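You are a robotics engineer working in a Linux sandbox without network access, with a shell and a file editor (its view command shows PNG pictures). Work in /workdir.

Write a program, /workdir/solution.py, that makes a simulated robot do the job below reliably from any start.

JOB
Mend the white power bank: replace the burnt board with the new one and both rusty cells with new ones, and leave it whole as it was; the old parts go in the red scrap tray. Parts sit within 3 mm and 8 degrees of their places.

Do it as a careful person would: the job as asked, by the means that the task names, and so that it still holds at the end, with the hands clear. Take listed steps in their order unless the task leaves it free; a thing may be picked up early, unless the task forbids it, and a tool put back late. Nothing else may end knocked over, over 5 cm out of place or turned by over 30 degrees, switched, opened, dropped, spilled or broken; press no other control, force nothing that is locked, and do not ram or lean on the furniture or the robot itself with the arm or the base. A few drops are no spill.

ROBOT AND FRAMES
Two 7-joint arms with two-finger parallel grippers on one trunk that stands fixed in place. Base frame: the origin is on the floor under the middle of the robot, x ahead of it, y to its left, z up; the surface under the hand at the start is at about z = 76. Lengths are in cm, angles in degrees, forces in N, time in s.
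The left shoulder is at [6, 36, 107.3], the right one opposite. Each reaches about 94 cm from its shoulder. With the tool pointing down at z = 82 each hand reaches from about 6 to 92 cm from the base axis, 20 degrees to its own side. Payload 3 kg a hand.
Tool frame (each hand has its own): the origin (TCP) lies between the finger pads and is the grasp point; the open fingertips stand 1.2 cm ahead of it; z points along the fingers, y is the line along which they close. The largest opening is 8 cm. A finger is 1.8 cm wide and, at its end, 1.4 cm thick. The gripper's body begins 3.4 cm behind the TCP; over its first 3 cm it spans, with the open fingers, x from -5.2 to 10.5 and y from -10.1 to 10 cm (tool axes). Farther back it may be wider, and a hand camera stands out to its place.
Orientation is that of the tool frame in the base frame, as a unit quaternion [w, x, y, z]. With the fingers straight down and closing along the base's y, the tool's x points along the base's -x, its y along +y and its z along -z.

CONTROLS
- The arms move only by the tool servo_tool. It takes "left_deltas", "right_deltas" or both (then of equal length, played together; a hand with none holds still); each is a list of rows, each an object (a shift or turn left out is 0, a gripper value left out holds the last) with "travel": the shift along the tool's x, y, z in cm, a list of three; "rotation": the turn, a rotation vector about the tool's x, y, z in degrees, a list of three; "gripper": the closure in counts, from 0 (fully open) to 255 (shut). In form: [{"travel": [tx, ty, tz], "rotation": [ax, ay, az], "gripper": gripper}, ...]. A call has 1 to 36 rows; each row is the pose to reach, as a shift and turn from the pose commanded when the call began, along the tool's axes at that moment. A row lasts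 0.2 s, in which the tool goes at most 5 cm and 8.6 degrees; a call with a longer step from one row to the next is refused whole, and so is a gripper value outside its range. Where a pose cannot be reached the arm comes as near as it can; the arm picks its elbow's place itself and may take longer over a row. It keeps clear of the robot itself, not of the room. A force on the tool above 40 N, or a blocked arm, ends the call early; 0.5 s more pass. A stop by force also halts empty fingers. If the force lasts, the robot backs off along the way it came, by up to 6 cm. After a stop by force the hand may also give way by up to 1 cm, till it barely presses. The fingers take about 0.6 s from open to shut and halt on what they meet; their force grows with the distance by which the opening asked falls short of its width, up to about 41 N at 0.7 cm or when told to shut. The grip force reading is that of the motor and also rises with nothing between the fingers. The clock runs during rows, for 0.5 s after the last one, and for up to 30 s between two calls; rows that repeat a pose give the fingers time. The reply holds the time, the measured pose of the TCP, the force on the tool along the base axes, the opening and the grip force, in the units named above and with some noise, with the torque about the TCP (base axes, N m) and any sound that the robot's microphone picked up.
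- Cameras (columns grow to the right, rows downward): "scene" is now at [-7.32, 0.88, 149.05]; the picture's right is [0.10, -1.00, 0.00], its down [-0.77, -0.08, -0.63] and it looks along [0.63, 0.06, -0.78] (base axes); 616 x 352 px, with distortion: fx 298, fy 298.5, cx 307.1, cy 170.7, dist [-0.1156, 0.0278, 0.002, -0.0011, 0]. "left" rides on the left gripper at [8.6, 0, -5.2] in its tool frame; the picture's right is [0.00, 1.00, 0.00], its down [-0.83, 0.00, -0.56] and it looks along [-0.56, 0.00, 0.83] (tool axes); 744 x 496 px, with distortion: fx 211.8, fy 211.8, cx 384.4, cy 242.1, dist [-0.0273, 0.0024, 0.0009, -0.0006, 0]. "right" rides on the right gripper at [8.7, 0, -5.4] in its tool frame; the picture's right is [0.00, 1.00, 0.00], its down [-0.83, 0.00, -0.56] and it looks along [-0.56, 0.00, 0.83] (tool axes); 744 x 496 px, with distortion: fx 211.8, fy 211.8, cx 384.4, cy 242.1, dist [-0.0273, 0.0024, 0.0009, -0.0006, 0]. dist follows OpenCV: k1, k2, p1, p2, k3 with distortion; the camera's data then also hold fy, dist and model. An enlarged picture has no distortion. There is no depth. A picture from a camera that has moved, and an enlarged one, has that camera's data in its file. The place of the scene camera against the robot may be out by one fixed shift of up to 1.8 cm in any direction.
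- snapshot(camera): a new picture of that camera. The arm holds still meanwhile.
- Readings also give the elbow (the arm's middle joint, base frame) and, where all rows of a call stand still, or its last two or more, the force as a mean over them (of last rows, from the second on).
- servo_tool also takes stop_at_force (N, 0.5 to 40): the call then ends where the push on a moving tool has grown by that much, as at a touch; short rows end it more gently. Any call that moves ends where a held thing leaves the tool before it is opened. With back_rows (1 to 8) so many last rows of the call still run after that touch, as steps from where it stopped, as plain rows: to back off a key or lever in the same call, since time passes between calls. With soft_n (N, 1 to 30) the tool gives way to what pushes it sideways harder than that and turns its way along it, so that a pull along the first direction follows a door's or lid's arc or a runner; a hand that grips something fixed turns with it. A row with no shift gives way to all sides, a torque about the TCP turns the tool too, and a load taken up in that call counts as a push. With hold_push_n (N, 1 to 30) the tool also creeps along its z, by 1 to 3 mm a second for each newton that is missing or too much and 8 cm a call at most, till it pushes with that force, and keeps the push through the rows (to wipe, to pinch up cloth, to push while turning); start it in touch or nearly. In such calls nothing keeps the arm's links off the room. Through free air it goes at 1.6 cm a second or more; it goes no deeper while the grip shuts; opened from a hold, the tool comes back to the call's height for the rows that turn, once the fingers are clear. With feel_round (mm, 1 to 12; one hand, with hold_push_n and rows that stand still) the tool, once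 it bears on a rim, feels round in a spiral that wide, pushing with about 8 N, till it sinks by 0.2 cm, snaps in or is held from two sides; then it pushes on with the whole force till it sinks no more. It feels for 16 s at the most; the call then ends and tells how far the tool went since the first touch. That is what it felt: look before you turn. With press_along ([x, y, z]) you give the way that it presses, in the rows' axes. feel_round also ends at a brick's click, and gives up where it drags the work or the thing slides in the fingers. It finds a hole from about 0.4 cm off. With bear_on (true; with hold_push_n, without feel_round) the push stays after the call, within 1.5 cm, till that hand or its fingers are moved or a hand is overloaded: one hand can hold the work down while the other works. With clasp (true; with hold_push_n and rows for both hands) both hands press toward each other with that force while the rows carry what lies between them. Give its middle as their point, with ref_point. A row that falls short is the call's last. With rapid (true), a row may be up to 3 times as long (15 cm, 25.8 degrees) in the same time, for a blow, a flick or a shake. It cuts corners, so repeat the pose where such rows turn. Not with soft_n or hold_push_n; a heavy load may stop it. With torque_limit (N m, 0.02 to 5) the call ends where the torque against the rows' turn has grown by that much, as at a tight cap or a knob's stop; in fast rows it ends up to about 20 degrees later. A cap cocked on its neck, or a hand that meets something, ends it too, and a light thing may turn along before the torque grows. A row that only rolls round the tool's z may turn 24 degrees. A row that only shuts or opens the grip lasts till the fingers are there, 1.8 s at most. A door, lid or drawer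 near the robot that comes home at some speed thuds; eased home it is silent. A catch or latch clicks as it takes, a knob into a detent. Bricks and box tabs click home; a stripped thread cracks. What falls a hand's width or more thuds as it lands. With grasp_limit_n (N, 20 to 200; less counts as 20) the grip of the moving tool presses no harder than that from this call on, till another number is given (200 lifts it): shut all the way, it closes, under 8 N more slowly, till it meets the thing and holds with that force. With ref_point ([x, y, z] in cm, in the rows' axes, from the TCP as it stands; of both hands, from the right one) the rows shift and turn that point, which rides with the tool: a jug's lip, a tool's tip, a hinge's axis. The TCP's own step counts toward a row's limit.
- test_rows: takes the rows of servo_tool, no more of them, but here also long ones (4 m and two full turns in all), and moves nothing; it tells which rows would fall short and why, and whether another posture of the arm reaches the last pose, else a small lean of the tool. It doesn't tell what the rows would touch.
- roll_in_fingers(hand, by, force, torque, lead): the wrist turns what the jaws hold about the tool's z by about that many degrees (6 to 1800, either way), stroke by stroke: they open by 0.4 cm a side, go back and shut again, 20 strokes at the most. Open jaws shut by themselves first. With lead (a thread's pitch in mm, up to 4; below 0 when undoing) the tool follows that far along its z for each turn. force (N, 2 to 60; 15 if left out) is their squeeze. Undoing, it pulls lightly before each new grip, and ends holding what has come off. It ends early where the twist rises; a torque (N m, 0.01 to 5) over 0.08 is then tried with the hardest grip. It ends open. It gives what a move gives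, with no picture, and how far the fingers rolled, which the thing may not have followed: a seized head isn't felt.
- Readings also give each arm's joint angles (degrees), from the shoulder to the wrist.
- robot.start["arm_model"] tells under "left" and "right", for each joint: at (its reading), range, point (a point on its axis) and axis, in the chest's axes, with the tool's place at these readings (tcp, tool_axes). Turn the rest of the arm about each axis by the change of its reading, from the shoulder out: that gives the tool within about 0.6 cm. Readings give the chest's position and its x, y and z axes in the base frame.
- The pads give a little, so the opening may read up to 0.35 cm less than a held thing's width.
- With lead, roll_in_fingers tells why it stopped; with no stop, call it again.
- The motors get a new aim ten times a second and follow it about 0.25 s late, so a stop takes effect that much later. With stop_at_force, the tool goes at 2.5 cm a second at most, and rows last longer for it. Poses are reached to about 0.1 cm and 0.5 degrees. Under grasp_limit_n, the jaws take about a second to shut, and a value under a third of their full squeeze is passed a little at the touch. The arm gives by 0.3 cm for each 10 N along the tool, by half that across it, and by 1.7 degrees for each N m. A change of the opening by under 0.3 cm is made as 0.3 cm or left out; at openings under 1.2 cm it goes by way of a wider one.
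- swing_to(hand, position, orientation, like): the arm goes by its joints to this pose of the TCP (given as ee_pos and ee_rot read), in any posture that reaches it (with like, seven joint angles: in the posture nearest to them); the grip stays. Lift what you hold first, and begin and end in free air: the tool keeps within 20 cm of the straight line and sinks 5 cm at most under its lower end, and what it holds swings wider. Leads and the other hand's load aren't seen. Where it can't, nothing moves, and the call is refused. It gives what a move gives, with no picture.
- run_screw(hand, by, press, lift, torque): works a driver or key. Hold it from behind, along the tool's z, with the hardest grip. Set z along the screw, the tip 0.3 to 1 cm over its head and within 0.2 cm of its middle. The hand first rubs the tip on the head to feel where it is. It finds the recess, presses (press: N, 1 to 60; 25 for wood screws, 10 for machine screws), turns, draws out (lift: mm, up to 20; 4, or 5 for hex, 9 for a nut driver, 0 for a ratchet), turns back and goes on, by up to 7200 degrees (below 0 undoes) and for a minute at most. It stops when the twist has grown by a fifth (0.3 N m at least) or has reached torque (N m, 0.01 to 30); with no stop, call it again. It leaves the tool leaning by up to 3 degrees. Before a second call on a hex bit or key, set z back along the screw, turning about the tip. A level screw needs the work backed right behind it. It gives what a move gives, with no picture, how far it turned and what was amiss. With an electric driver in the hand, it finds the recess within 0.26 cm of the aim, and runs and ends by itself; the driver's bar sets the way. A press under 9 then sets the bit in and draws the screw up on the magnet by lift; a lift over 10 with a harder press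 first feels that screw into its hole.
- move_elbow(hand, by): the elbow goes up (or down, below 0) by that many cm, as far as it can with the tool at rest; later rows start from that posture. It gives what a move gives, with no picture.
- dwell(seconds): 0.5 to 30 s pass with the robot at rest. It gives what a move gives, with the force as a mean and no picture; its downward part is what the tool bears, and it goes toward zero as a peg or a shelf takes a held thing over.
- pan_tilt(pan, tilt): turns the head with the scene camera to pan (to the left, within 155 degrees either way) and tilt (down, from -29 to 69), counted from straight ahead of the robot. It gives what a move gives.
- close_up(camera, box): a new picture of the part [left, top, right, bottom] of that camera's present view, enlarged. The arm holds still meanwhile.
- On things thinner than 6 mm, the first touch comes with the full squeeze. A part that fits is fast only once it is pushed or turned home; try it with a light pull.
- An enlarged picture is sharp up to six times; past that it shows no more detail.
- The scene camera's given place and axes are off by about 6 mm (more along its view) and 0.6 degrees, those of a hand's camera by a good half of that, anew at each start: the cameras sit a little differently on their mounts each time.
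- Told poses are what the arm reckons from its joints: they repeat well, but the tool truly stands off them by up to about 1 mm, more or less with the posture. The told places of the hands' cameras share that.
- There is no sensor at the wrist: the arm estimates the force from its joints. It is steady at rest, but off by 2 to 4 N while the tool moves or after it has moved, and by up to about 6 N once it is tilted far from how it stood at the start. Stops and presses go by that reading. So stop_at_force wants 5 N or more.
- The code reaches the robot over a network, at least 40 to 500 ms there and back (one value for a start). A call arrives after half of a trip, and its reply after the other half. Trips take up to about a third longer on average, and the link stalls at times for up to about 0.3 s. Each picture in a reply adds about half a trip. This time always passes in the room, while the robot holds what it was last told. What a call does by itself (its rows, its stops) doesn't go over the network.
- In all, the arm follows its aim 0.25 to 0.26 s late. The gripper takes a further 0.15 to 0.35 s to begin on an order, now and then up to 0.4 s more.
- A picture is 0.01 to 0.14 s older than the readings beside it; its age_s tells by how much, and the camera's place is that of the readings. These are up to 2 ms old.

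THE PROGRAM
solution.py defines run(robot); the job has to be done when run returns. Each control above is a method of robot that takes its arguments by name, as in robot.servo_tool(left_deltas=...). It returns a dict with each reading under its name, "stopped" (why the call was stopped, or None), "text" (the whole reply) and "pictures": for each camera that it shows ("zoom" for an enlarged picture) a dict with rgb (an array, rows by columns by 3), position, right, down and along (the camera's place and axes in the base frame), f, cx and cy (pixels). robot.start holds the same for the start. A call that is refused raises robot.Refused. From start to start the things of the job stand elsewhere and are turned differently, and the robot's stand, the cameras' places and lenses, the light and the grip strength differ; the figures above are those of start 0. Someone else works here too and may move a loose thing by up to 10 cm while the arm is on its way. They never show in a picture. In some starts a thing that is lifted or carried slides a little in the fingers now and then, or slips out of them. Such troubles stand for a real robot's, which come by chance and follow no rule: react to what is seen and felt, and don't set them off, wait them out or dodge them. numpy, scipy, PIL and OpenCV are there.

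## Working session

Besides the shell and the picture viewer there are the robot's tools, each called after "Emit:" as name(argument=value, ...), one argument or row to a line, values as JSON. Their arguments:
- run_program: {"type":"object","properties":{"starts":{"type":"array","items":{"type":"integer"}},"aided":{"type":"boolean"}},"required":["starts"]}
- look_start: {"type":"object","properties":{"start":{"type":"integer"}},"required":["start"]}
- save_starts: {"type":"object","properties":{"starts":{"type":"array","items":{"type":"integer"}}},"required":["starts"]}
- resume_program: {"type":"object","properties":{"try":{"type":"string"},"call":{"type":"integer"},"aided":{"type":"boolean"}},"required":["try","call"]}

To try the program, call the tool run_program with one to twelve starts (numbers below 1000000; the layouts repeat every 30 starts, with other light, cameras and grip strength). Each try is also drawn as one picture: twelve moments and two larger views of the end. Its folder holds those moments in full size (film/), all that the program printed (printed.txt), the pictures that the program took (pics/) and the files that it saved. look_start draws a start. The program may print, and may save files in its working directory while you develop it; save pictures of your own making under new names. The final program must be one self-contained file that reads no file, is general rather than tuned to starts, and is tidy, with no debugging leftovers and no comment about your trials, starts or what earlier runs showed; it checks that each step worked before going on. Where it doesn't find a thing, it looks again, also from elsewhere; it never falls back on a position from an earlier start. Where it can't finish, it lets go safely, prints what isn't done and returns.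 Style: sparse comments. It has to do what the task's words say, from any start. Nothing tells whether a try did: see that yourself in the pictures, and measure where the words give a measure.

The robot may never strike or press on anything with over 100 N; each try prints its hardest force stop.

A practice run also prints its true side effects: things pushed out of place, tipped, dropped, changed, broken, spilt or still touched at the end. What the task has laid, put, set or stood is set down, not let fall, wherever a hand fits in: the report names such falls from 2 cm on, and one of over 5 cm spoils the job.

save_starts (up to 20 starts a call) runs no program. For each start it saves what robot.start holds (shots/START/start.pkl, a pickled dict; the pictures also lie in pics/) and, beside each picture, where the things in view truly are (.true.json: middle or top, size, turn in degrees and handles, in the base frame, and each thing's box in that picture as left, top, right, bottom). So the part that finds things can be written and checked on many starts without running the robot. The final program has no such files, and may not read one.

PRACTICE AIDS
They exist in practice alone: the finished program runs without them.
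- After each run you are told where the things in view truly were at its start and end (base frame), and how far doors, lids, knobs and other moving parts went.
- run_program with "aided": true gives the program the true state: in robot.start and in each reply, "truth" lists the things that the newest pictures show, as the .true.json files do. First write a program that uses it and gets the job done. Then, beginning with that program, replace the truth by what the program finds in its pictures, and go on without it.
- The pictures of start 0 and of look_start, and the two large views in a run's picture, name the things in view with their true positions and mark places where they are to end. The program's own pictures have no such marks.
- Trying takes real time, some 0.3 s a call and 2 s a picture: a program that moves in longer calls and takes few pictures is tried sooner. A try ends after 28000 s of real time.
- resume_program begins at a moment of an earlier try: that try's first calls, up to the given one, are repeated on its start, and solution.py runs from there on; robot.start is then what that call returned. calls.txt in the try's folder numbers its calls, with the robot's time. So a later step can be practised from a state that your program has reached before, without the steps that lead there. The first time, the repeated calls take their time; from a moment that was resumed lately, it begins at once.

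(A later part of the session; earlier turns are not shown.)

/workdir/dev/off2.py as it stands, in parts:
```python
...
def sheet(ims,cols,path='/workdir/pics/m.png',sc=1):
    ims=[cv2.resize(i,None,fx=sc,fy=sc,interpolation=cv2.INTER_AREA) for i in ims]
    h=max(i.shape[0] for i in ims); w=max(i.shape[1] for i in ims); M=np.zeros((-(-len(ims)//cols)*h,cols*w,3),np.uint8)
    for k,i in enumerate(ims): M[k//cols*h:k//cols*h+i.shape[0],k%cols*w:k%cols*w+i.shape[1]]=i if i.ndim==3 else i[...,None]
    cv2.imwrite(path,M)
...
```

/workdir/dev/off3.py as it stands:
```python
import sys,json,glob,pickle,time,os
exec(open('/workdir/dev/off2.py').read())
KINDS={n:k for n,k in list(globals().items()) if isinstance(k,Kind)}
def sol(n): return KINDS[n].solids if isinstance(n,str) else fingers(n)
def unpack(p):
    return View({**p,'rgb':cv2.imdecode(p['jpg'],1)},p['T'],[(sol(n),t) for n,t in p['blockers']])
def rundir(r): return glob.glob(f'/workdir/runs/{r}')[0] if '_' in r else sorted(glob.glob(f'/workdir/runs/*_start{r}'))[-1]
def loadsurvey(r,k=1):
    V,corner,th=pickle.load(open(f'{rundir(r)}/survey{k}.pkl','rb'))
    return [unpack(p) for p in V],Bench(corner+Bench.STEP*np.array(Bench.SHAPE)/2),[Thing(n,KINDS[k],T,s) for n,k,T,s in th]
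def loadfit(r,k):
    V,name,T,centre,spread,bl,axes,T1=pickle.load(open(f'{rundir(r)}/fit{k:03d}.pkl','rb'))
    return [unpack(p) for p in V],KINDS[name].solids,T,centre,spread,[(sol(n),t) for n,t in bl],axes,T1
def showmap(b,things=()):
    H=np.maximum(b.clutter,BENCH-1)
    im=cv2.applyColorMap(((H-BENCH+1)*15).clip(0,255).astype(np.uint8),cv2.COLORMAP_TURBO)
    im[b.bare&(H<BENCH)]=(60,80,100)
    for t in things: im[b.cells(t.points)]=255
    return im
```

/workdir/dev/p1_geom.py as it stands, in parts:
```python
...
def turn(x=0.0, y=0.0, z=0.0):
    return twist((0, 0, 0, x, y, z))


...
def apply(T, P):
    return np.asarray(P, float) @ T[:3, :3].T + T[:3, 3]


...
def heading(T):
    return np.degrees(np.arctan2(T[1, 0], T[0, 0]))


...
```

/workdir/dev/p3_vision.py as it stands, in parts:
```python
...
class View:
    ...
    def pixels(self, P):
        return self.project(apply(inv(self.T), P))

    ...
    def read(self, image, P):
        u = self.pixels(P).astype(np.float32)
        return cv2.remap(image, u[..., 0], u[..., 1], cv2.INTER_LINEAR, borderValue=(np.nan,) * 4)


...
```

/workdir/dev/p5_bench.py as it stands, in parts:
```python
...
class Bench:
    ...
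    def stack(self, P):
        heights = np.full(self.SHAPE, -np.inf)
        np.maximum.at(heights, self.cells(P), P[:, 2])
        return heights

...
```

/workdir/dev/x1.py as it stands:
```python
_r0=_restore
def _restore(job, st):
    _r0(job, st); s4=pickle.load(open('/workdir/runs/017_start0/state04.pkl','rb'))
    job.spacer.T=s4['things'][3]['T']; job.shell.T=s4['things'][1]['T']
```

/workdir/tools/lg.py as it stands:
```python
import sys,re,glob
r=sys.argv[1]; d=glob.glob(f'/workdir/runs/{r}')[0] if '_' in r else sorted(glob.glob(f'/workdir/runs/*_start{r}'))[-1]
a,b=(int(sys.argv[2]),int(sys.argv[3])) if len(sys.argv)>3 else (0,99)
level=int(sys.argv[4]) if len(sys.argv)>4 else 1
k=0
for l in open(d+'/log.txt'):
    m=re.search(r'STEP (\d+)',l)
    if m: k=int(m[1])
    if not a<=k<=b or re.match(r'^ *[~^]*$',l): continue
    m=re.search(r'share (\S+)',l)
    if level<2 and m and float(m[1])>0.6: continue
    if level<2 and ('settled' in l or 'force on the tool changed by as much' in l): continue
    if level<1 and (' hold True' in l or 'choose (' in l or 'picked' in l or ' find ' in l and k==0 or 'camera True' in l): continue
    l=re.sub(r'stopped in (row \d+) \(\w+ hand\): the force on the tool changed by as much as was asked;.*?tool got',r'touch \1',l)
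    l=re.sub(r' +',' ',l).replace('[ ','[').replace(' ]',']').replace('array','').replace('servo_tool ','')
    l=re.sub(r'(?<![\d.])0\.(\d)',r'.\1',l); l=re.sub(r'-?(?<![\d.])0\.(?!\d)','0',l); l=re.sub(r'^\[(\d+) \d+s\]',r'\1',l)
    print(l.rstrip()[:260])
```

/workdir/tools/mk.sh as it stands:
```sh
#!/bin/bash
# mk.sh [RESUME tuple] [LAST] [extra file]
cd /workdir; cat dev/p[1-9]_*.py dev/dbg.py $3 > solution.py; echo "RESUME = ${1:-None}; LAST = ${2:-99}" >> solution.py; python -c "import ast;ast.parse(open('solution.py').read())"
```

Emit:
resume_program(
  try="017_start0",
  call=340,
  aided=true,
)

```text
start 0: the program ran to its end; ended at 646 s after 2 calls; force stops 0; side effects: none; picture: runs/018_start0/film.png
truly, at the start (base frame, cm): green cell middle [43.5, 3.8, 79.2], turned 163.0 degrees; green cell middle [43.0, -9.4, 79.2], turned -148.0 degrees; new board middle [63.1, -18.5, 78.0], turned 95.0 degrees; white outer shell middle [55.0, 6.0, 83.5], turned -90.0 degrees; burnt board middle [55.0, 6.0, 86.4], turned -90.0 degrees; scrap top [55.0, 24.5, 76.4], turned -90.0 degrees; alcohol dish middle [74.0, -18.0, 84.4], slid to -0.0 (shut 0.0, open 0.7); alcohol dispenser middle [74.0, -18.0, 79.7], turned 90.0 degrees; warming plate dial middle [73.0, 30.8, 79.1], turned to -90.0 degrees (shut -90.0, open 90.0); new parts stand middle [59.8, -13.0, 76.7], turned -96.0 degrees; warming plate key middle [73.6, 25.2, 79.3], slid to -0.0 (shut 0.0, open 0.2); red scrap tray middle [55.0, 24.5, 77.2], turned -90.0 degrees; glue tin lid middle [74.0, -8.0, 77.7], turned 90.0 degrees; tin of ultraviolet glue middle [74.0, -8.0, 77.0], turned 90.0 degrees; warming plate middle [80.3, 33.0, 79.7], turned -90.0 degrees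; tool pot middle [74.5, 1.2, 80.9], turned 90.0 degrees
truly, at the end (base frame, cm): green cell middle [55.0, 4.9, 82.0], turned -156.0 degrees; green cell middle [55.0, 7.0, 82.0], turned -90.0 degrees; green cell middle [55.0, 9.1, 82.0], turned -126.0 degrees; green cell middle [55.0, 2.8, 82.0], turned -90.0 degrees; orange cell spacer middle [50.9, 46.0, 76.7], turned -60.0 degrees; new board middle [63.1, -18.5, 78.0], turned 95.0 degrees; white outer shell middle [48.9, -26.0, 79.8], turned -90.0 degrees; burnt board middle [56.4, 25.5, 77.0], turned -90.0 degrees; rusty cell middle [53.3, 25.0, 77.3], turned 15.0 degrees; rusty cell middle [54.3, 19.8, 77.3], turned -91.0 degrees; scrap top [55.0, 24.3, 76.4], turned -90.0 degrees; blue bench vice middle [55.9, 6.0, 78.0], turned -90.0 degrees; tool pot middle [74.5, 1.2, 80.9], turned 90.0 degrees; new parts stand middle [59.8, -13.0, 76.7], turned -96.0 degrees; red scrap tray middle [55.0, 24.3, 77.2], turned -90.0 degrees; cell charger key middle [75.2, 9.7, 78.6], slid to -0.0 (shut 0.0, open 0.2)
truly, parts that move: alcohol dish slides from 0 (shut) to 7 (open) mm: -0 at the start, -0 to -0 on the way, -0 at the end; warming plate dial turns from -90 (shut) to 90 (open) degrees: -90 at the start, -90 to -90 on the way, -90 at the end; warming plate key slides from 0 (shut) to 2 (open) mm: -0 at the start, -0 to -0 on the way, -0 at the end; screen cleaner spray trigger turns from 0 (shut) to 20 (open) degrees: -0 at the start, -0 to -0 on the way, -0 at the end; ultraviolet lamp box key slides from 0 (shut) to 2 (open) mm: -0 at the start, -0 to -0 on the way, -0 at the end; cell charger key slides from 0 (shut) to 2 (open) mm: -0 at the start, -0 to -0 on the way, -0 at the end; ultraviolet box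 lid turns from 0 (shut) to 100 (open) degrees: -0 at the start, -0 to -0 on the way, -0 at the end
EXC Trouble('there is no way to take the spacer')
```

```bash
cd /workdir && python tools/lg.py 018_start0 0 13 2 | cut -c1-250 | head -30; cat runs/018_start0/calls.txt | tail -5; python - <<'E'
import pickle,numpy as np
np.set_printoptions(precision=2,suppress=True)
for k in (4,9):
    s=pickle.load(open(f'/workdir/runs/017_start0/state{k:02d}.pkl','rb'))
    for t in s['things']: print(k,t['name'],t['state'],None if t['T'] is None else t['T'][:3,3])
    b=s['bench']; C=b['clutter']; i=((np.array([50.9,46])-b['corner'])/0.25).astype(int); print(C[i[0]-20:i[0]+20,i[1]-20:i[1]+20].max())
E
```

```text
340 STEP 9 put the spacer back (real 652s)
340 plan spacer right None None
340 plan spacer right None None
340 Traceback (most recent call last):
 File "solution.py", line 1344, in g
 try: f()
 File "solution.py", line 1239, in <lambda>
 ('put the spacer back', lambda: self.mount(self.spacer, SPACER_SEAT, .4)),
 File "solution.py", line 1182, in mount
 self.persist(thing, lambda: self.take(thing, lambda thing: self.seats(thing, z, x), True)
 and self.seat(thing, z, x, base, entry))
 File "solution.py", line 1168, in persist
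 if attempt():
 File "solution.py", line 1182, in <lambda>
 self.persist(thing, lambda: self.take(thing, lambda thing: self.seats(thing, z, x), True)
 File "solution.py", line 1082, in take
 raise Trouble(f'there is no way to take the {thing.name}')
<run_path>.Trouble: there is no way to take the spacer
340 END
338 641.5 s servo_tool
339 643.8 s servo_tool
340 644.4 s close_up
341 645.0 s snapshot
342 645.8 s snapshot
4 power bank mounted [54.92  6.01 75.97]
4 shell loose [ 48.96 -25.99  75.95]
4 burnt board scrapped [56.43 25.73 76.37]
4 spacer loose [50.9  46.02 75.96]
4 cell mounted [54.92  9.16 78.77]
4 cell mounted [54.92  7.06 78.77]
4 cell mounted [54.92  4.96 78.77]
4 cell mounted [54.92  2.86 78.77]
4 scrap tray loose [54.77 24.23 76.  ]
4 new cell loose [42.88 -9.37 76.02]
4 new cell loose [43.48  4.02 76.01]
4 new board loose [ 63.11 -18.6   77.06]
-inf
9 power bank mounted [55.02  5.97 75.95]
9 shell loose [ 48.76 -25.51  76.13]
9 burnt board scrapped [56.43 25.73 76.37]
9 spacer loose [ 70.75 -36.3   76.05]
9 rusty cell scrapped [53.81 22.99 77.06]
9 cell mounted [54.92  7.06 78.77]
9 rusty cell scrapped [57.35 19.84 77.05]
9 cell mounted [54.92  2.86 78.77]
9 scrap tray loose [54.77 24.23 76.  ]
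9 new cell mounted [55.04  9.1  78.79]
9 new cell mounted [54.99  4.93 78.78]
9 new board loose [ 63.11 -18.6   77.06]
77.5
```

```bash
cd /workdir && cat >> dev/x1.py <<'E'
    job.bench.__dict__.update(s4['bench'])
E
tools/mk.sh "('017_start0',9)" 99 dev/x1.py
```

```text
(no output)
```

Emit:
resume_program(
  try="017_start0",
  call=340,
  aided=true,
)

```text
start 0: the program ran to its end; ended at 919 s after 135 calls; force stops 0; side effects: none; picture: runs/019_start0/film.png
truly, at the start (base frame, cm): green cell middle [43.5, 3.8, 79.2], turned 163.0 degrees; green cell middle [43.0, -9.4, 79.2], turned -148.0 degrees; new board middle [63.1, -18.5, 78.0], turned 95.0 degrees; white outer shell middle [55.0, 6.0, 83.5], turned -90.0 degrees; burnt board middle [55.0, 6.0, 86.4], turned -90.0 degrees; scrap top [55.0, 24.5, 76.4], turned -90.0 degrees; alcohol dish middle [74.0, -18.0, 84.4], slid to -0.0 (shut 0.0, open 0.7); alcohol dispenser middle [74.0, -18.0, 79.7], turned 90.0 degrees; warming plate dial middle [73.0, 30.8, 79.1], turned to -90.0 degrees (shut -90.0, open 90.0); new parts stand middle [59.8, -13.0, 76.7], turned -96.0 degrees; warming plate key middle [73.6, 25.2, 79.3], slid to -0.0 (shut 0.0, open 0.2); red scrap tray middle [55.0, 24.5, 77.2], turned -90.0 degrees; glue tin lid middle [74.0, -8.0, 77.7], turned 90.0 degrees; tin of ultraviolet glue middle [74.0, -8.0, 77.0], turned 90.0 degrees; warming plate middle [80.3, 33.0, 79.7], turned -90.0 degrees; tool pot middle [74.5, 1.2, 80.9], turned 90.0 degrees
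truly, at the end (base frame, cm): green cell middle [55.0, 4.9, 82.0], turned -156.0 degrees; green cell middle [55.0, 7.1, 82.0], turned -90.0 degrees; green cell middle [55.0, 9.1, 82.0], turned -126.0 degrees; green cell middle [55.0, 2.9, 82.0], turned -90.0 degrees; orange cell spacer middle [55.0, 6.0, 85.6], turned -90.0 degrees; new board middle [55.0, 6.0, 86.4], turned -90.0 degrees; white outer shell middle [55.0, 6.0, 83.5], turned -90.0 degrees; burnt board middle [56.4, 25.5, 77.0], turned -90.0 degrees; rusty cell middle [53.3, 25.0, 77.3], turned 15.0 degrees; rusty cell middle [54.3, 19.8, 77.3], turned -91.0 degrees; scrap top [55.0, 24.3, 76.4], turned -90.0 degrees; red scrap tray middle [55.0, 24.3, 77.2], turned -90.0 degrees; ultraviolet lamp box key middle [73.7, 53.0, 77.9], slid to -0.0 (shut 0.0, open 0.2)
truly, parts that move: alcohol dish slides from 0 (shut) to 7 (open) mm: -0 at the start, -0 to -0 on the way, -0 at the end; warming plate dial turns from -90 (shut) to 90 (open) degrees: -90 at the start, -90 to -90 on the way, -90 at the end; warming plate key slides from 0 (shut) to 2 (open) mm: -0 at the start, -0 to -0 on the way, -0 at the end; cell charger key slides from 0 (shut) to 2 (open) mm: -0 at the start, -0 to -0 on the way, -0 at the end; ultraviolet lamp box key slides from 0 (shut) to 2 (open) mm: -0 at the start, -0 to -0 on the way, -0 at the end; ultraviolet box lid turns from 0 (shut) to 100 (open) degrees: -0 at the start, -0 to -0 on the way, -0 at the end
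```

```bash
cd /workdir && python tools/lg.py 0 0 13 2 | cut -c1-250
```

```text
340 STEP 9 put the spacer back (real 4s)
343 plan spacer left (([0 , -1.35, 0 , 0]), 2.3) [50.89 46.02 77.58 .09 -.22 -59.81]
346 fit001 SPACER v1 sp.40 share .92 d [-.01 -.01 0 -.54 -.31 -.01] at [50.88 46.02 75.95] h-59.8 l.5
348 fit002 SPACER v2 sp.40 share .93 d [-.01 0 -.02 .64 -.03 .01] at [50.88 46.03 75.93] h-59.8 l.5
352 settled [0 0 .06 -.2 .11 .08]
353 fit003 SPACER v1 sp.06 share .93 d [0 0 .03 .05 .1 .03] at [50.87 46.03 75.97] h-59.8 l.1
355 picked spacer w 2.3 hold [0 0 .19 0 .14 0]
356 choose (([55. , 5.98, 86.39, -.21, -.11, -90.05]), 'lean 0')
359 fit004 SPACER v1 sp.05 share .89 d [0 .01 -.01 .04 -.17 -.07] at [54.96 5.94 86.28] h-89.7 l.5
359 fit005 SPACER v1 sp.40 share .89 d [0 .01 -.01 .04 -.18 -.07] at [54.96 5.94 86.28] h-89.7 l.5
359 hold True [0 .01 .19 .04 -.03 -.07] w 2.3
362 fit006 SPACER v1 sp.05 share .90 d [0 0 .01 .02 -.02 -.05] at [54.98 5.91 86.21] h-90.1 l.2
362 fit007 SPACER v1 sp.40 share .90 d [0 0 .01 .02 -.04 -.05] at [54.98 5.9 86.2] h-90.1 l.2
362 hold True [0 .01 .19 .06 -.05 -.12] w 2.3
362 fit008 BANK v1 sp.10 share .78 d [-.01 -.01 -.01 0 .06 .05] at [55.01 5.99 75.93] h-90.0 l.1
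365 fit009 SPACER v1 sp.05 share .91 d [0 0 0 .03 -.02 .03] at [54.97 5.95 85.88] h-90.1 l.2
365 fit010 SPACER v1 sp.40 share .90 d [0 0 0 .03 -.02 .03] at [54.97 5.95 85.88] h-90.1 l.2
365 hold True [0 .01 .19 .09 -.07 -.09] w 2.3
365 fit011 BANK v1 sp.10 share .80 d [-.04 -.01 -.03 0 .06 .01] at [55. 6.03 75.91] h-90.0 l.1
370 settled [-.04 -.01 .02 .04 -.12 .08]
372 {'stop_at_force': 6} STOP: touch row 12 [] [55.03, 5.95, 86.38] F [1.4, -.7, 1.0] w 2.3
372 lower short .03 [-.07 .05 -.03 .04 -.12 .08]
375 fit012 SPACER v1 sp.10 share .93 d [-.09 -.08 .03 -.07 .13 .07] at [54.96 6.05 84.86] h-90.0 l.1
375 STEP 10 put in the new board (real 109s)
375 plan new board left None None
378 plan new board right (([0 , -1.6, 0 , -90.]), 4.65) [63.04 -18.62 78.65 .75 -2.57 5.5]
381 fit013 BOARD v1 sp.40 share .79 d [-.15 .02 .3 -1.09 -.44 -.2] at [63.09 -18.46 77.36] h-84.7 l1.5
383 fit014 BOARD v2 sp.40 share .66 d [.01 .01 0 -1.51 -.04 -.04] at [63.09 -18.47 77.35] h-84.7 l.0
390 settled [-.03 0 -.03 .22 .24 .21]
391 fit015 BOARD v1 sp.06 share .77 d [.02 .02 0 .03 -.01 -.02] at [63.11 -18.49 77.35] h-84.8 l.0
393 picked new board w 4.62 hold [.01 0 .03 0 -.27 0]
394 fit016 BOARD v1 sp.05 share .80 d [0 0 -.01 -.01 .05 -.05] at [63.07 -18.46 78.84] h-84.9 l.2
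394 fit017 BOARD v1 sp.40 share .80 d [0 0 -.01 -.01 .07 -.05] at [63.07 -18.46 78.84] h-84.9 l.2
394 hold True [.01 0 .02 -.01 -.22 -.05] w 4.62
395 choose (([59. , -33.96, 77.62, -.19, -.12, 119.95]), 'lean 0')
398 fit018 BOARD v1 sp.05 share .79 d [.02 -.01 -.03 -.05 -.15 .06] at [58.95 -33.93 79.69] h29.7 l.3
398 fit019 BOARD v1 sp.40 share .81 d [.03 -.01 -.04 -.07 -.26 .04] at [58.96 -33.94 79.69] h29.7 l.4
398 hold True [.03 0 -.01 -.06 -.38 .01] w 4.62
401 {'stop_at_force': 6} STOP: touch row 10 [] [58.91, -33.93, 77.6] F [-.3, -.1, .1] w 4.62
401 lower short .01 [-.05 .05 -.01 -.2 -.16 .26]
405 plan new board right (([0 , -1.6, 0 , 0]), .24) [58.93 -33.96 77.61 .04 .26 29.74]
408 fit020 BOARD v1 sp.40 share .82 d [-.02 .06 -.03 -1.44 .05 .17] at [58.89 -33.93 75.98] h29.9 l1.3
410 fit021 BOARD v2 sp.40 share .76 d [0 0 -.01 -.09 -.13 -.04] at [58.89 -33.93 75.96] h29.9 l1.4
413 settled [.01 -.02 .03 .08 .14 -.04]
414 fit022 BOARD v1 sp.06 share .66 d [.03 -.04 0 -.16 -.04 .23] at [58.92 -33.91 75.96] h30.1 l.2
416 picked new board w .23 hold [-.04 0 -.03 0 -.18 0]
417 choose (([54.98, 5.98, 87.25, -.13, -.11, 90.]), 'lean 0')
420 fit023 BOARD v1 sp.05 share .56 d [.01 -.01 .01 0 .08 .06] at [54.82 6.09 87.36] h90.0 l.3
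420 fit024 BOARD v1 sp.40 share .67 d [.01 -.01 -.01 -.02 .37 .08] at [54.82 6.08 87.38] h89.9 l.3
420 hold True [-.03 -.01 -.04 -.02 .19 .08] w .23
423 fit025 BOARD v1 sp.05 share .59 d [0 0 .02 .01 -.12 0] at [54.79 6.08 87.13] h90.3 l.3
423 fit026 BOARD v1 sp.40 share .62 d [-.02 0 .04 0 -.44 -.01] at [54.79 6.11 87.12] h90.3 l.6
423 hold True [-.03 0 -.01 -.02 .07 .07] w .23
423 fit027 BANK v1 sp.10 share .85 d [.04 .03 .04 0 -.03 -.07] at [55.04 5.99 75.94] h-90.1 l.1
423 fit028 SPACER v1 sp.10 share .80 d [.03 .02 0 .01 -.01 .06] at [54.98 6.01 84.86] h-89.9 l.0
426 fit029 BOARD v1 sp.05 share .70 d [0 -.01 0 -.04 -.05 .01] at [54.77 6.08 86.96] h90.3 l.3
426 fit030 BOARD v1 sp.40 share .63 d [-.01 -.01 .01 -.03 -.27 -.01] at [54.77 6.09 86.95] h90.3 l.5
426 hold True [-.03 -.02 -.02 -.06 .03 .09] w .23
426 fit031 BANK v1 sp.10 share .84 d [.01 -.03 .03 0 -.02 -.01] at [55.01 5.98 75.97] h-90.1 l.1
426 fit032 SPACER v1 sp.10 share .78 d [0 -.01 0 0 .01 -.32] at [54.97 6.01 84.86] h-90.3 l.0
428 settled [.03 .02 .07 .13 .1 -.1]
430 {'stop_at_force': 6} STOP: touch row 14 [] [55.0, 5.99, 87.31] F [-1.7, .2, .2] w .23
430 lower short -.02 [-.01 -.05 .02 .13 .1 -.1]
433 fit033 BOARD v1 sp.10 share .78 d [-.1 -.01 .17 -.35 .85 .06] at [55.04 5.91 85.9] h89.9 l1.1
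433 STEP 11 put the shell back (real 256s)
435 plan shell right (([0 , -6.6, 0 , 0]), 2.85) [48.96 -25.98 82.55 -.12 -.03 89.92]
438 fit034 SHELL v1 sp.40 share .96 d [.01 0 .05 -.06 .13 .01] at [48.96 -25.99 76.] h89.9 l.3
440 fit035 SHELL v2 sp.40 share .95 d [0 .01 -.04 .06 -.34 .01] at [48.95 -25.97 75.96] h89.9 l.1
442 settled [.01 .03 .02 -.08 .08 .03]
443 fit036 SHELL v1 sp.06 share .95 d [0 -.01 0 -.1 .06 -.03] at [48.96 -25.99 75.96] h89.9 l.1
445 picked shell w 2.85 hold [-.01 0 -.02 0 -.02 0]
446 choose (([54.99, 5.97, 86.15, -.03, -.11, 89.92]), 'lean 0')
449 fit037 SHELL v1 sp.05 share .96 d [-.01 0 -.01 .1 -.06 -.03] at [54.99 5.99 88.14] h89.9 l.1
449 fit038 SHELL v1 sp.40 share .96 d [-.01 0 -.01 .1 -.07 -.03] at [54.99 5.99 88.14] h89.9 l.1
449 hold True [-.02 0 -.03 .1 -.09 -.03] w 2.85
452 fit039 SHELL v1 sp.05 share .94 d [0 0 0 .03 .04 .03] at [54.99 5.98 87.87] h89.9 l.1
452 fit040 SHELL v1 sp.40 share .94 d [0 0 0 .03 .04 .03] at [54.99 5.98 87.87] h89.9 l.1
452 hold True [-.02 0 -.03 .13 -.04 0] w 2.85
452 fit041 BANK v1 sp.10 share .88 d [.02 .01 0 0 0 .04] at [55.02 5.96 75.98] h-90.0 l.1
452 fit042 SPACER v1 sp.10 share .00 d [0 0 0 0 0 0] at [54.97 6.01 84.86] h-90.3 l.0
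455 fit043 SHELL v1 sp.05 share .95 d [0 0 0 .01 0 .02] at [55.01 5.97 87.57] h89.9 l.1
455 fit044 SHELL v1 sp.40 share .95 d [0 0 0 .01 0 .01] at [55.01 5.97 87.57] h89.9 l.1
455 hold True [-.02 -.01 -.03 .13 -.04 .01] w 2.85
455 fit045 BANK v1 sp.10 share .86 d [.01 .02 .01 0 0 -.01] at [55.04 5.96 75.98] h-90.0 l.1
455 fit046 SPACER v1 sp.10 share .00 d [0 0 0 0 0 0] at [54.97 6.01 84.86] h-90.3 l.0
458 settled [.01 0 0 0 .03 -.17]
463 {'stop_at_force': 6} STOP: touch row 17 [] [54.97, 6.01, 86.27] F [-.7, .7, 1.3] w 2.85
463 lower short .11 [-.02 -.01 -.11 0 .2 -.17]
466 fit047 SHELL v1 sp.10 share .97 d [0 -.02 .03 -.04 -.05 -.07] at [55. 6.01 79.73] h89.8 l.2
466 STEP 12 press the shell home (real 365s)
470 {'stop_at_force': 6} STOP: touch row 13 [] [55.01, 5.9, 88.63] F [-.9, -.2, 1.8] w .0
470 lower short .14 [.06 .01 -.14 0 0 0]
471 {'hold_push_n': 25} STOP: None ['heard: snap'] [55.04, 5.91, 88.53] F [-6.3, -6.0, 24.8] w .0
472 STEP 13 clear the hands (real 384s)
473 END
```

View /workdir/runs/019_start0/film.png

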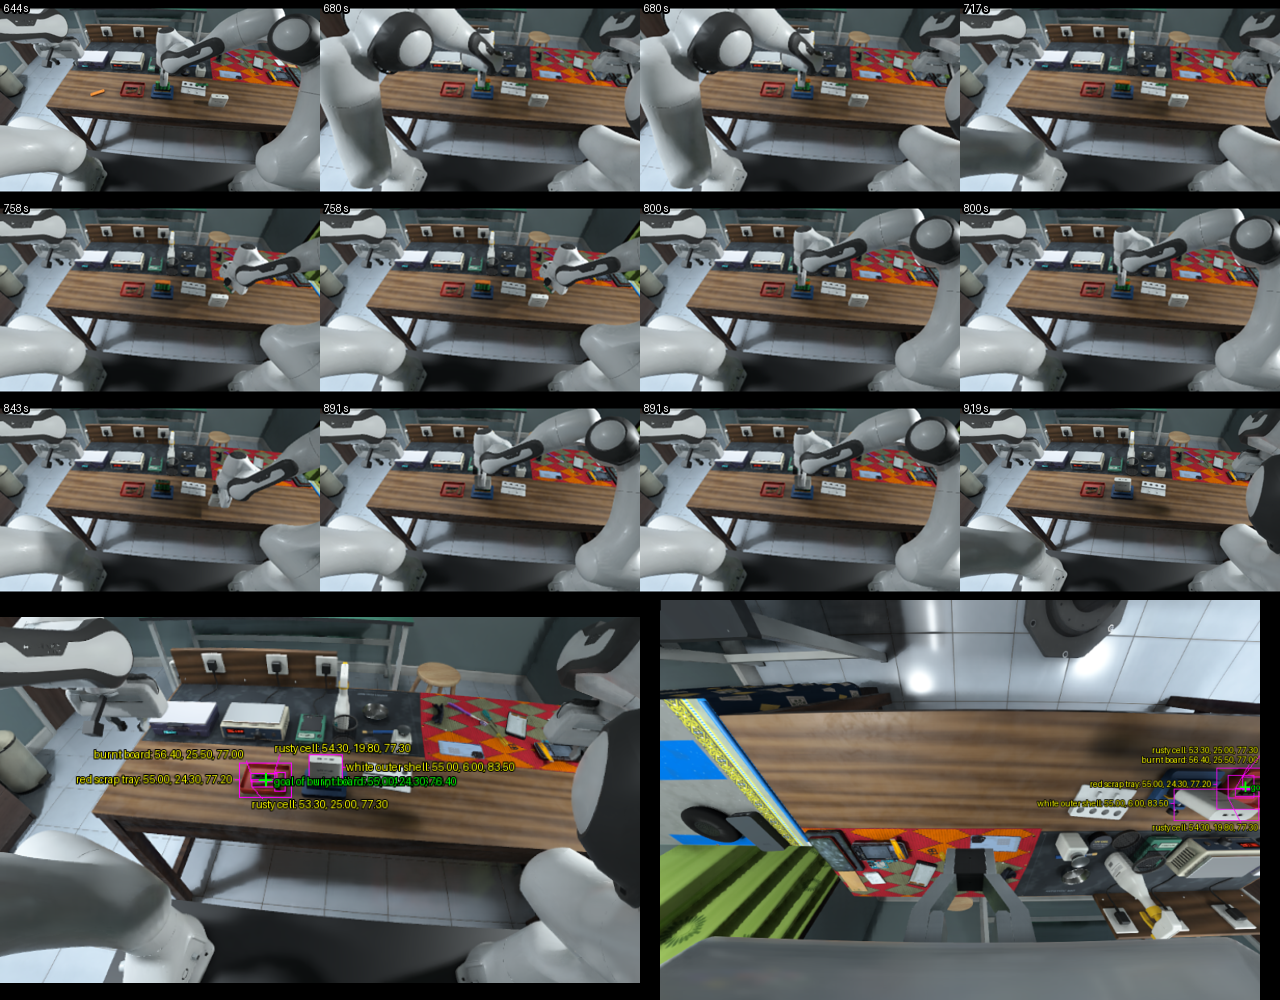

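```bash
cd /workdir && python tools/mont.py pics/m.png 3 0.7 runs/019_start0/fit0{12,14,30,32,33,47}.jpg; cat runs/019_start0/printed.txt | tail; cat tools/mont.py
```

```text
import sys,cv2,numpy as np
out=sys.argv[1]; cols=int(sys.argv[2]); sc=float(sys.argv[3]); fs=sys.argv[4:]
ims=[cv2.imread(f) for f in fs]
h=max(i.shape[0] for i in ims); w=max(i.shape[1] for i in ims)
h=int(h*sc);w=int(w*sc)
rows=(len(ims)+cols-1)//cols
M=np.zeros((rows*h,cols*w,3),np.uint8)
for k,i in enumerate(ims):
    i=cv2.resize(i,None,fx=sc,fy=sc,interpolation=cv2.INTER_AREA if sc<1 else cv2.INTER_CUBIC)[:h,:w]
    cv2.putText(i,fs[k].split('/')[-1][:24],(4,14),0,0.5,(0,255,255),1)
    M[k//cols*h:k//cols*h+i.shape[0],k%cols*w:k%cols*w+i.shape[1]]=i
cv2.imwrite(out,M)
```

View /workdir/pics/m.png

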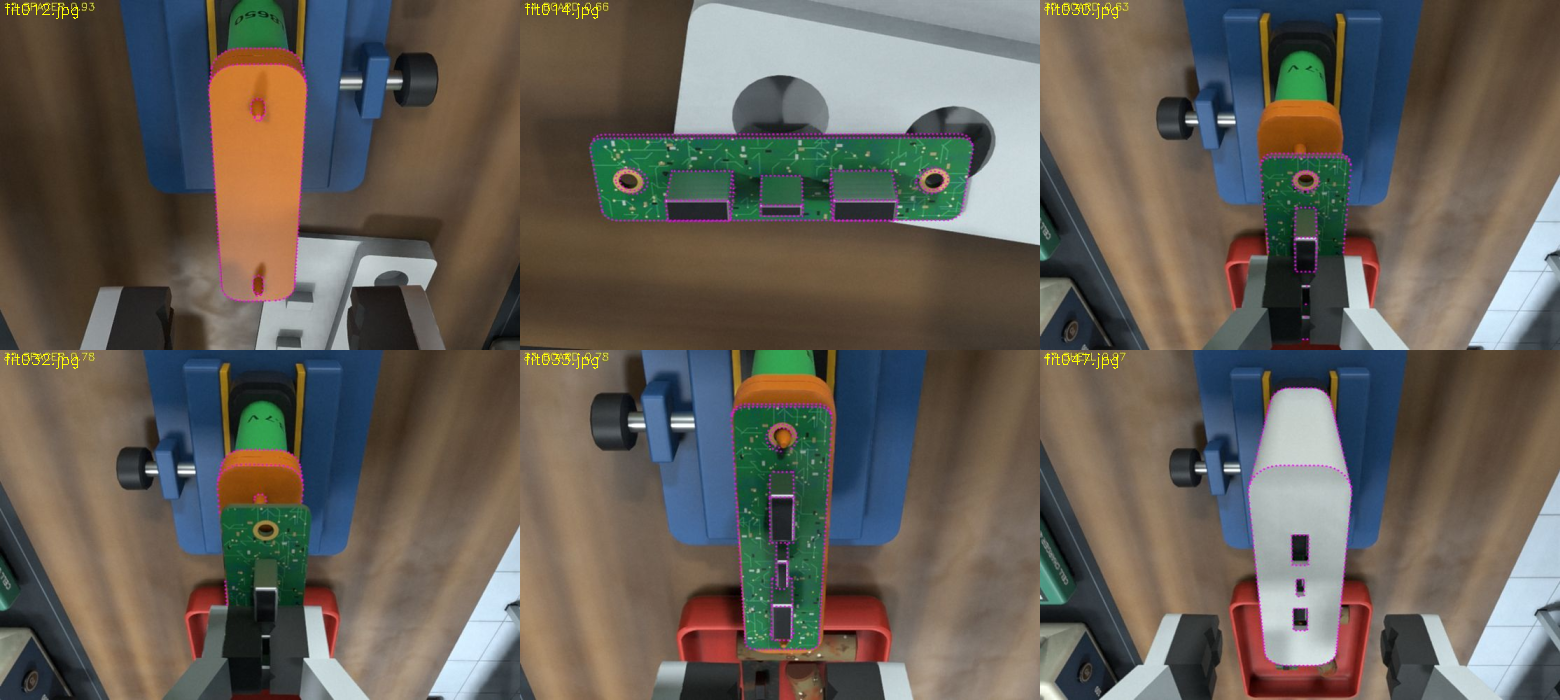

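```bash
cd /workdir && python - <<'E'
import json
j=json.load(open('shots/0/pics/000_scene.true.json'))
print({k:v for k,v in j.items() if k!='things'})
for t in j['things']:
    if any(w in t['name'] for w in ('board','shell','cell','scrap','spacer','vice')): print(t)
E
python tools/mont.py pics/m.png 3 0.7 runs/019_start0/fit0{13,20,34,35}.jpg runs/017_start0/fit00{2,3}.jpg
```

```text
{'time_s': 0.0}
{'name': 'green cell', 'centre': [43.5, 3.8, 79.2], 'size': [1.8, 1.8, 6.5], 'yaw': 163.0, 'tilt': 0, 'foot_top_z': [76.0, 82.5], 'box': [314, 176, 321, 195]}
{'name': 'green cell', 'centre': [43.0, -9.4, 79.2], 'size': [1.8, 1.8, 6.5], 'yaw': -148.0, 'tilt': 0, 'foot_top_z': [76.0, 82.5], 'box': [359, 182, 368, 200]}
{'name': 'new board', 'centre': [63.1, -18.5, 78.0], 'size': [8.0, 2.2, 1.2], 'yaw': 95.0, 'tilt': 0, 'foot_top_z': [77.4, 78.6], 'box': [376, 143, 401, 149]}
{'name': 'white outer shell', 'centre': [55.0, 6.0, 83.5], 'size': [9.4, 2.9, 7.7], 'yaw': -90.0, 'tilt': 0, 'foot_top_z': [79.6, 87.3], 'box': [297, 132, 329, 160]}
{'name': 'burnt board', 'centre': [55.0, 6.0, 86.4], 'size': [8.0, 2.2, 1.2], 'yaw': -90.0, 'tilt': 0, 'foot_top_z': [85.8, 87.0]}
{'name': 'scrap', 'top': [55.0, 24.5, 76.4], 'size': [13.4, 10.4], 'yaw': -90.0}
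{'name': 'red scrap tray', 'centre': [55.0, 24.5, 77.2], 'size': [14.0, 11.0, 2.5], 'yaw': -90.0, 'tilt': 0, 'foot_top_z': [76.0, 78.5], 'box': [229, 140, 279, 173]}
```

View /workdir/pics/m.png

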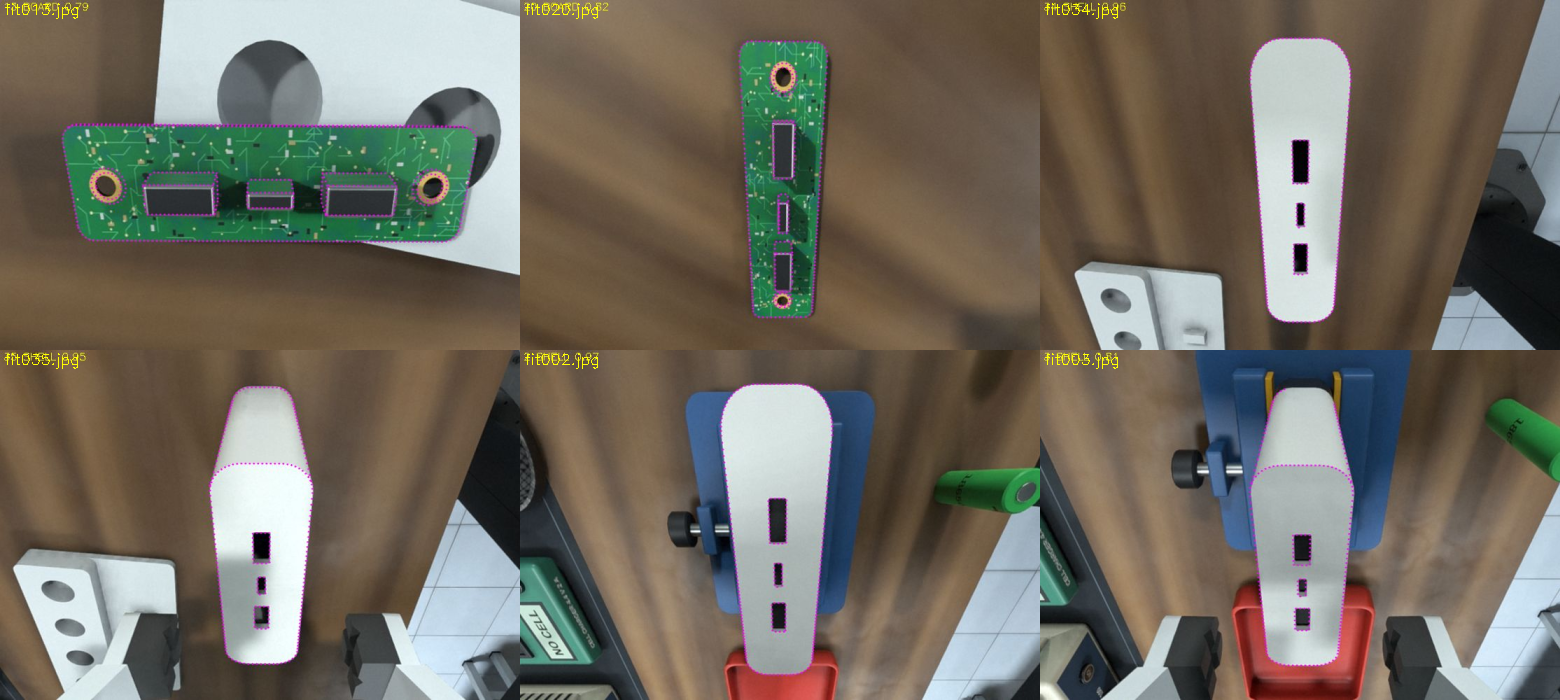

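```bash
cd /workdir && cat > dev/t2.py <<'E'
exec(open('/workdir/dev/off3.py').read())
def flat(v,T,hx=4.2,hy=1.3,z=0.14,s=150):
    xs,ys=np.arange(-hx,hx,1/s),np.arange(hy,-hy,-1/s)
    P=np.stack([*np.meshgrid(xs,ys),np.full((len(ys),len(xs)),z)],-1)
    u=v.pixels(apply(T,P)).astype(np.float32)
    return cv2.remap(v.rgb[:,:,::-1],u[...,0],u[...,1],cv2.INTER_CUBIC)
ims=[]
for r,k,g in (('017_start0',7,2.2),('017_start0',8,2.2),('019_start0',13,1),('019_start0',20,1)):
    V,s,T,c,sp,bl,ax,T1=loadfit(r,k); print(T1[:3,3],heading(T1))
    if r=='019_start0': T1=T1@turn(z=180)
    ims.append(np.clip(flat(V[-1],T1)*float(g),0,255).astype(np.uint8))
sheet(ims,1)
E
grep -n "fit00[5-9]" runs/017_start0/log.txt | cut -c1-120; python dev/t2.py
```

```text
19:[53 97s]     fit005 SHELL v1 sp0.05 share 0.94 d [-0.01 -0.01 -0.01 -0.05  0.   -0.05] at [54.98  5.96 88.1 ] h89.9 l
20:[53 97s]     fit006 SHELL v1 sp0.40 share 0.94 d [-0.01 -0.01 -0.01 -0.05  0.   -0.05] at [54.98  5.96 88.1 ] h89.9 l
23:[56 102s]     fit007 SHELL v1 sp0.05 share 0.92 d [-0.   -0.   -0.    0.    0.01  0.05] at [ 48.89 -26.03  87.94] h89
24:[56 102s]     fit008 SHELL v1 sp0.40 share 0.92 d [-0.   -0.   -0.    0.    0.01  0.05] at [ 48.89 -26.03  87.94] h89
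30:[67 128s]     fit009 BOARD v1 sp0.20 share 0.83 d [ 0.06  0.04 -0.02  0.02  0.11  0.04] at [54.95  5.96 85.73] h-90.0
[ 48.892 -26.033  87.938] 89.89073787262744
[ 48.892 -26.033  87.938] 89.89109223371103
[ 63.091 -18.464  77.355] -84.70286592054435
[ 58.889 -33.928  75.975] 29.906987486091886
```

View /workdir/pics/m.png

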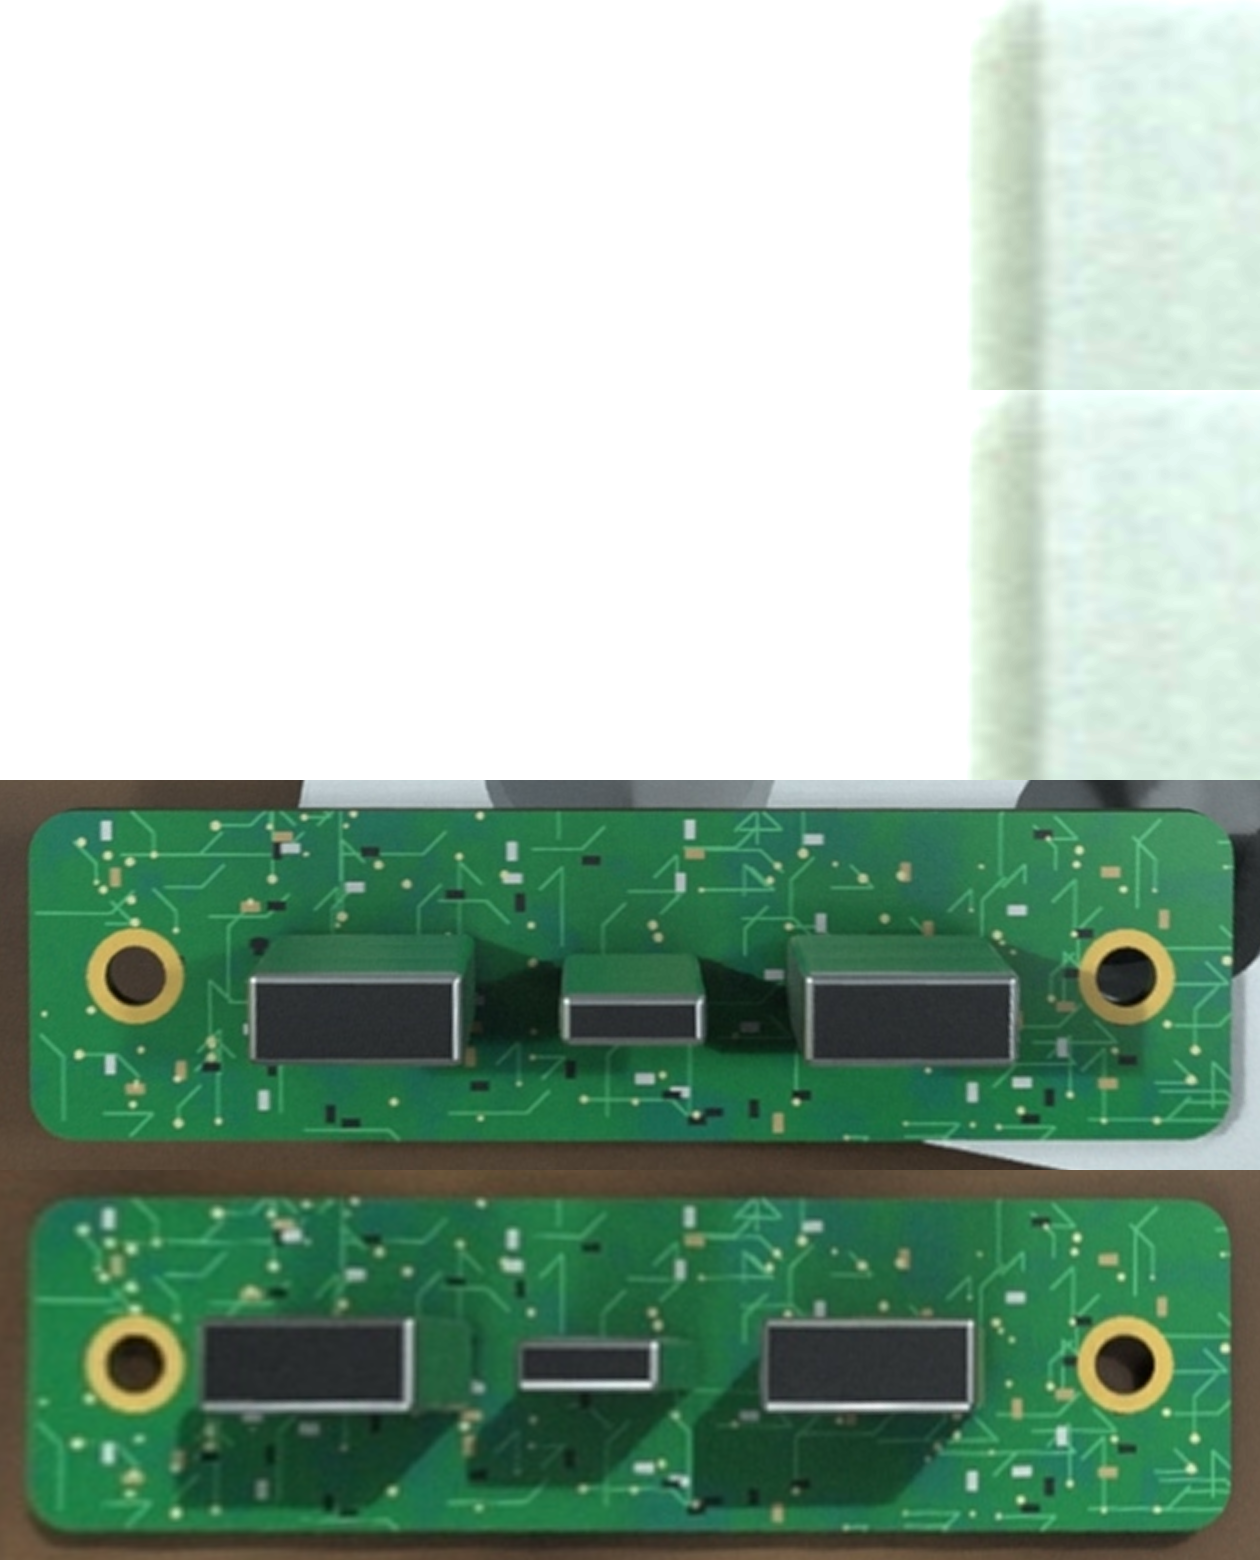

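```bash
cd /workdir && sed -i "s/('017_start0',7,2.2),('017_start0',8,2.2),('019_start0',13,1),('019_start0',20,1)/('017_start0',9,1.6),('017_start0',10,1.6),('019_start0',13,1)/; s/sheet(ims,1)/sheet(ims,1,sc=0.8)/" dev/t2.py && python dev/t2.py
```

```text
[54.954  5.958 85.731] -89.96926125913657
[54.975  5.96  85.683] -89.86309032443037
[ 63.091 -18.464  77.355] -84.70286592054435
```

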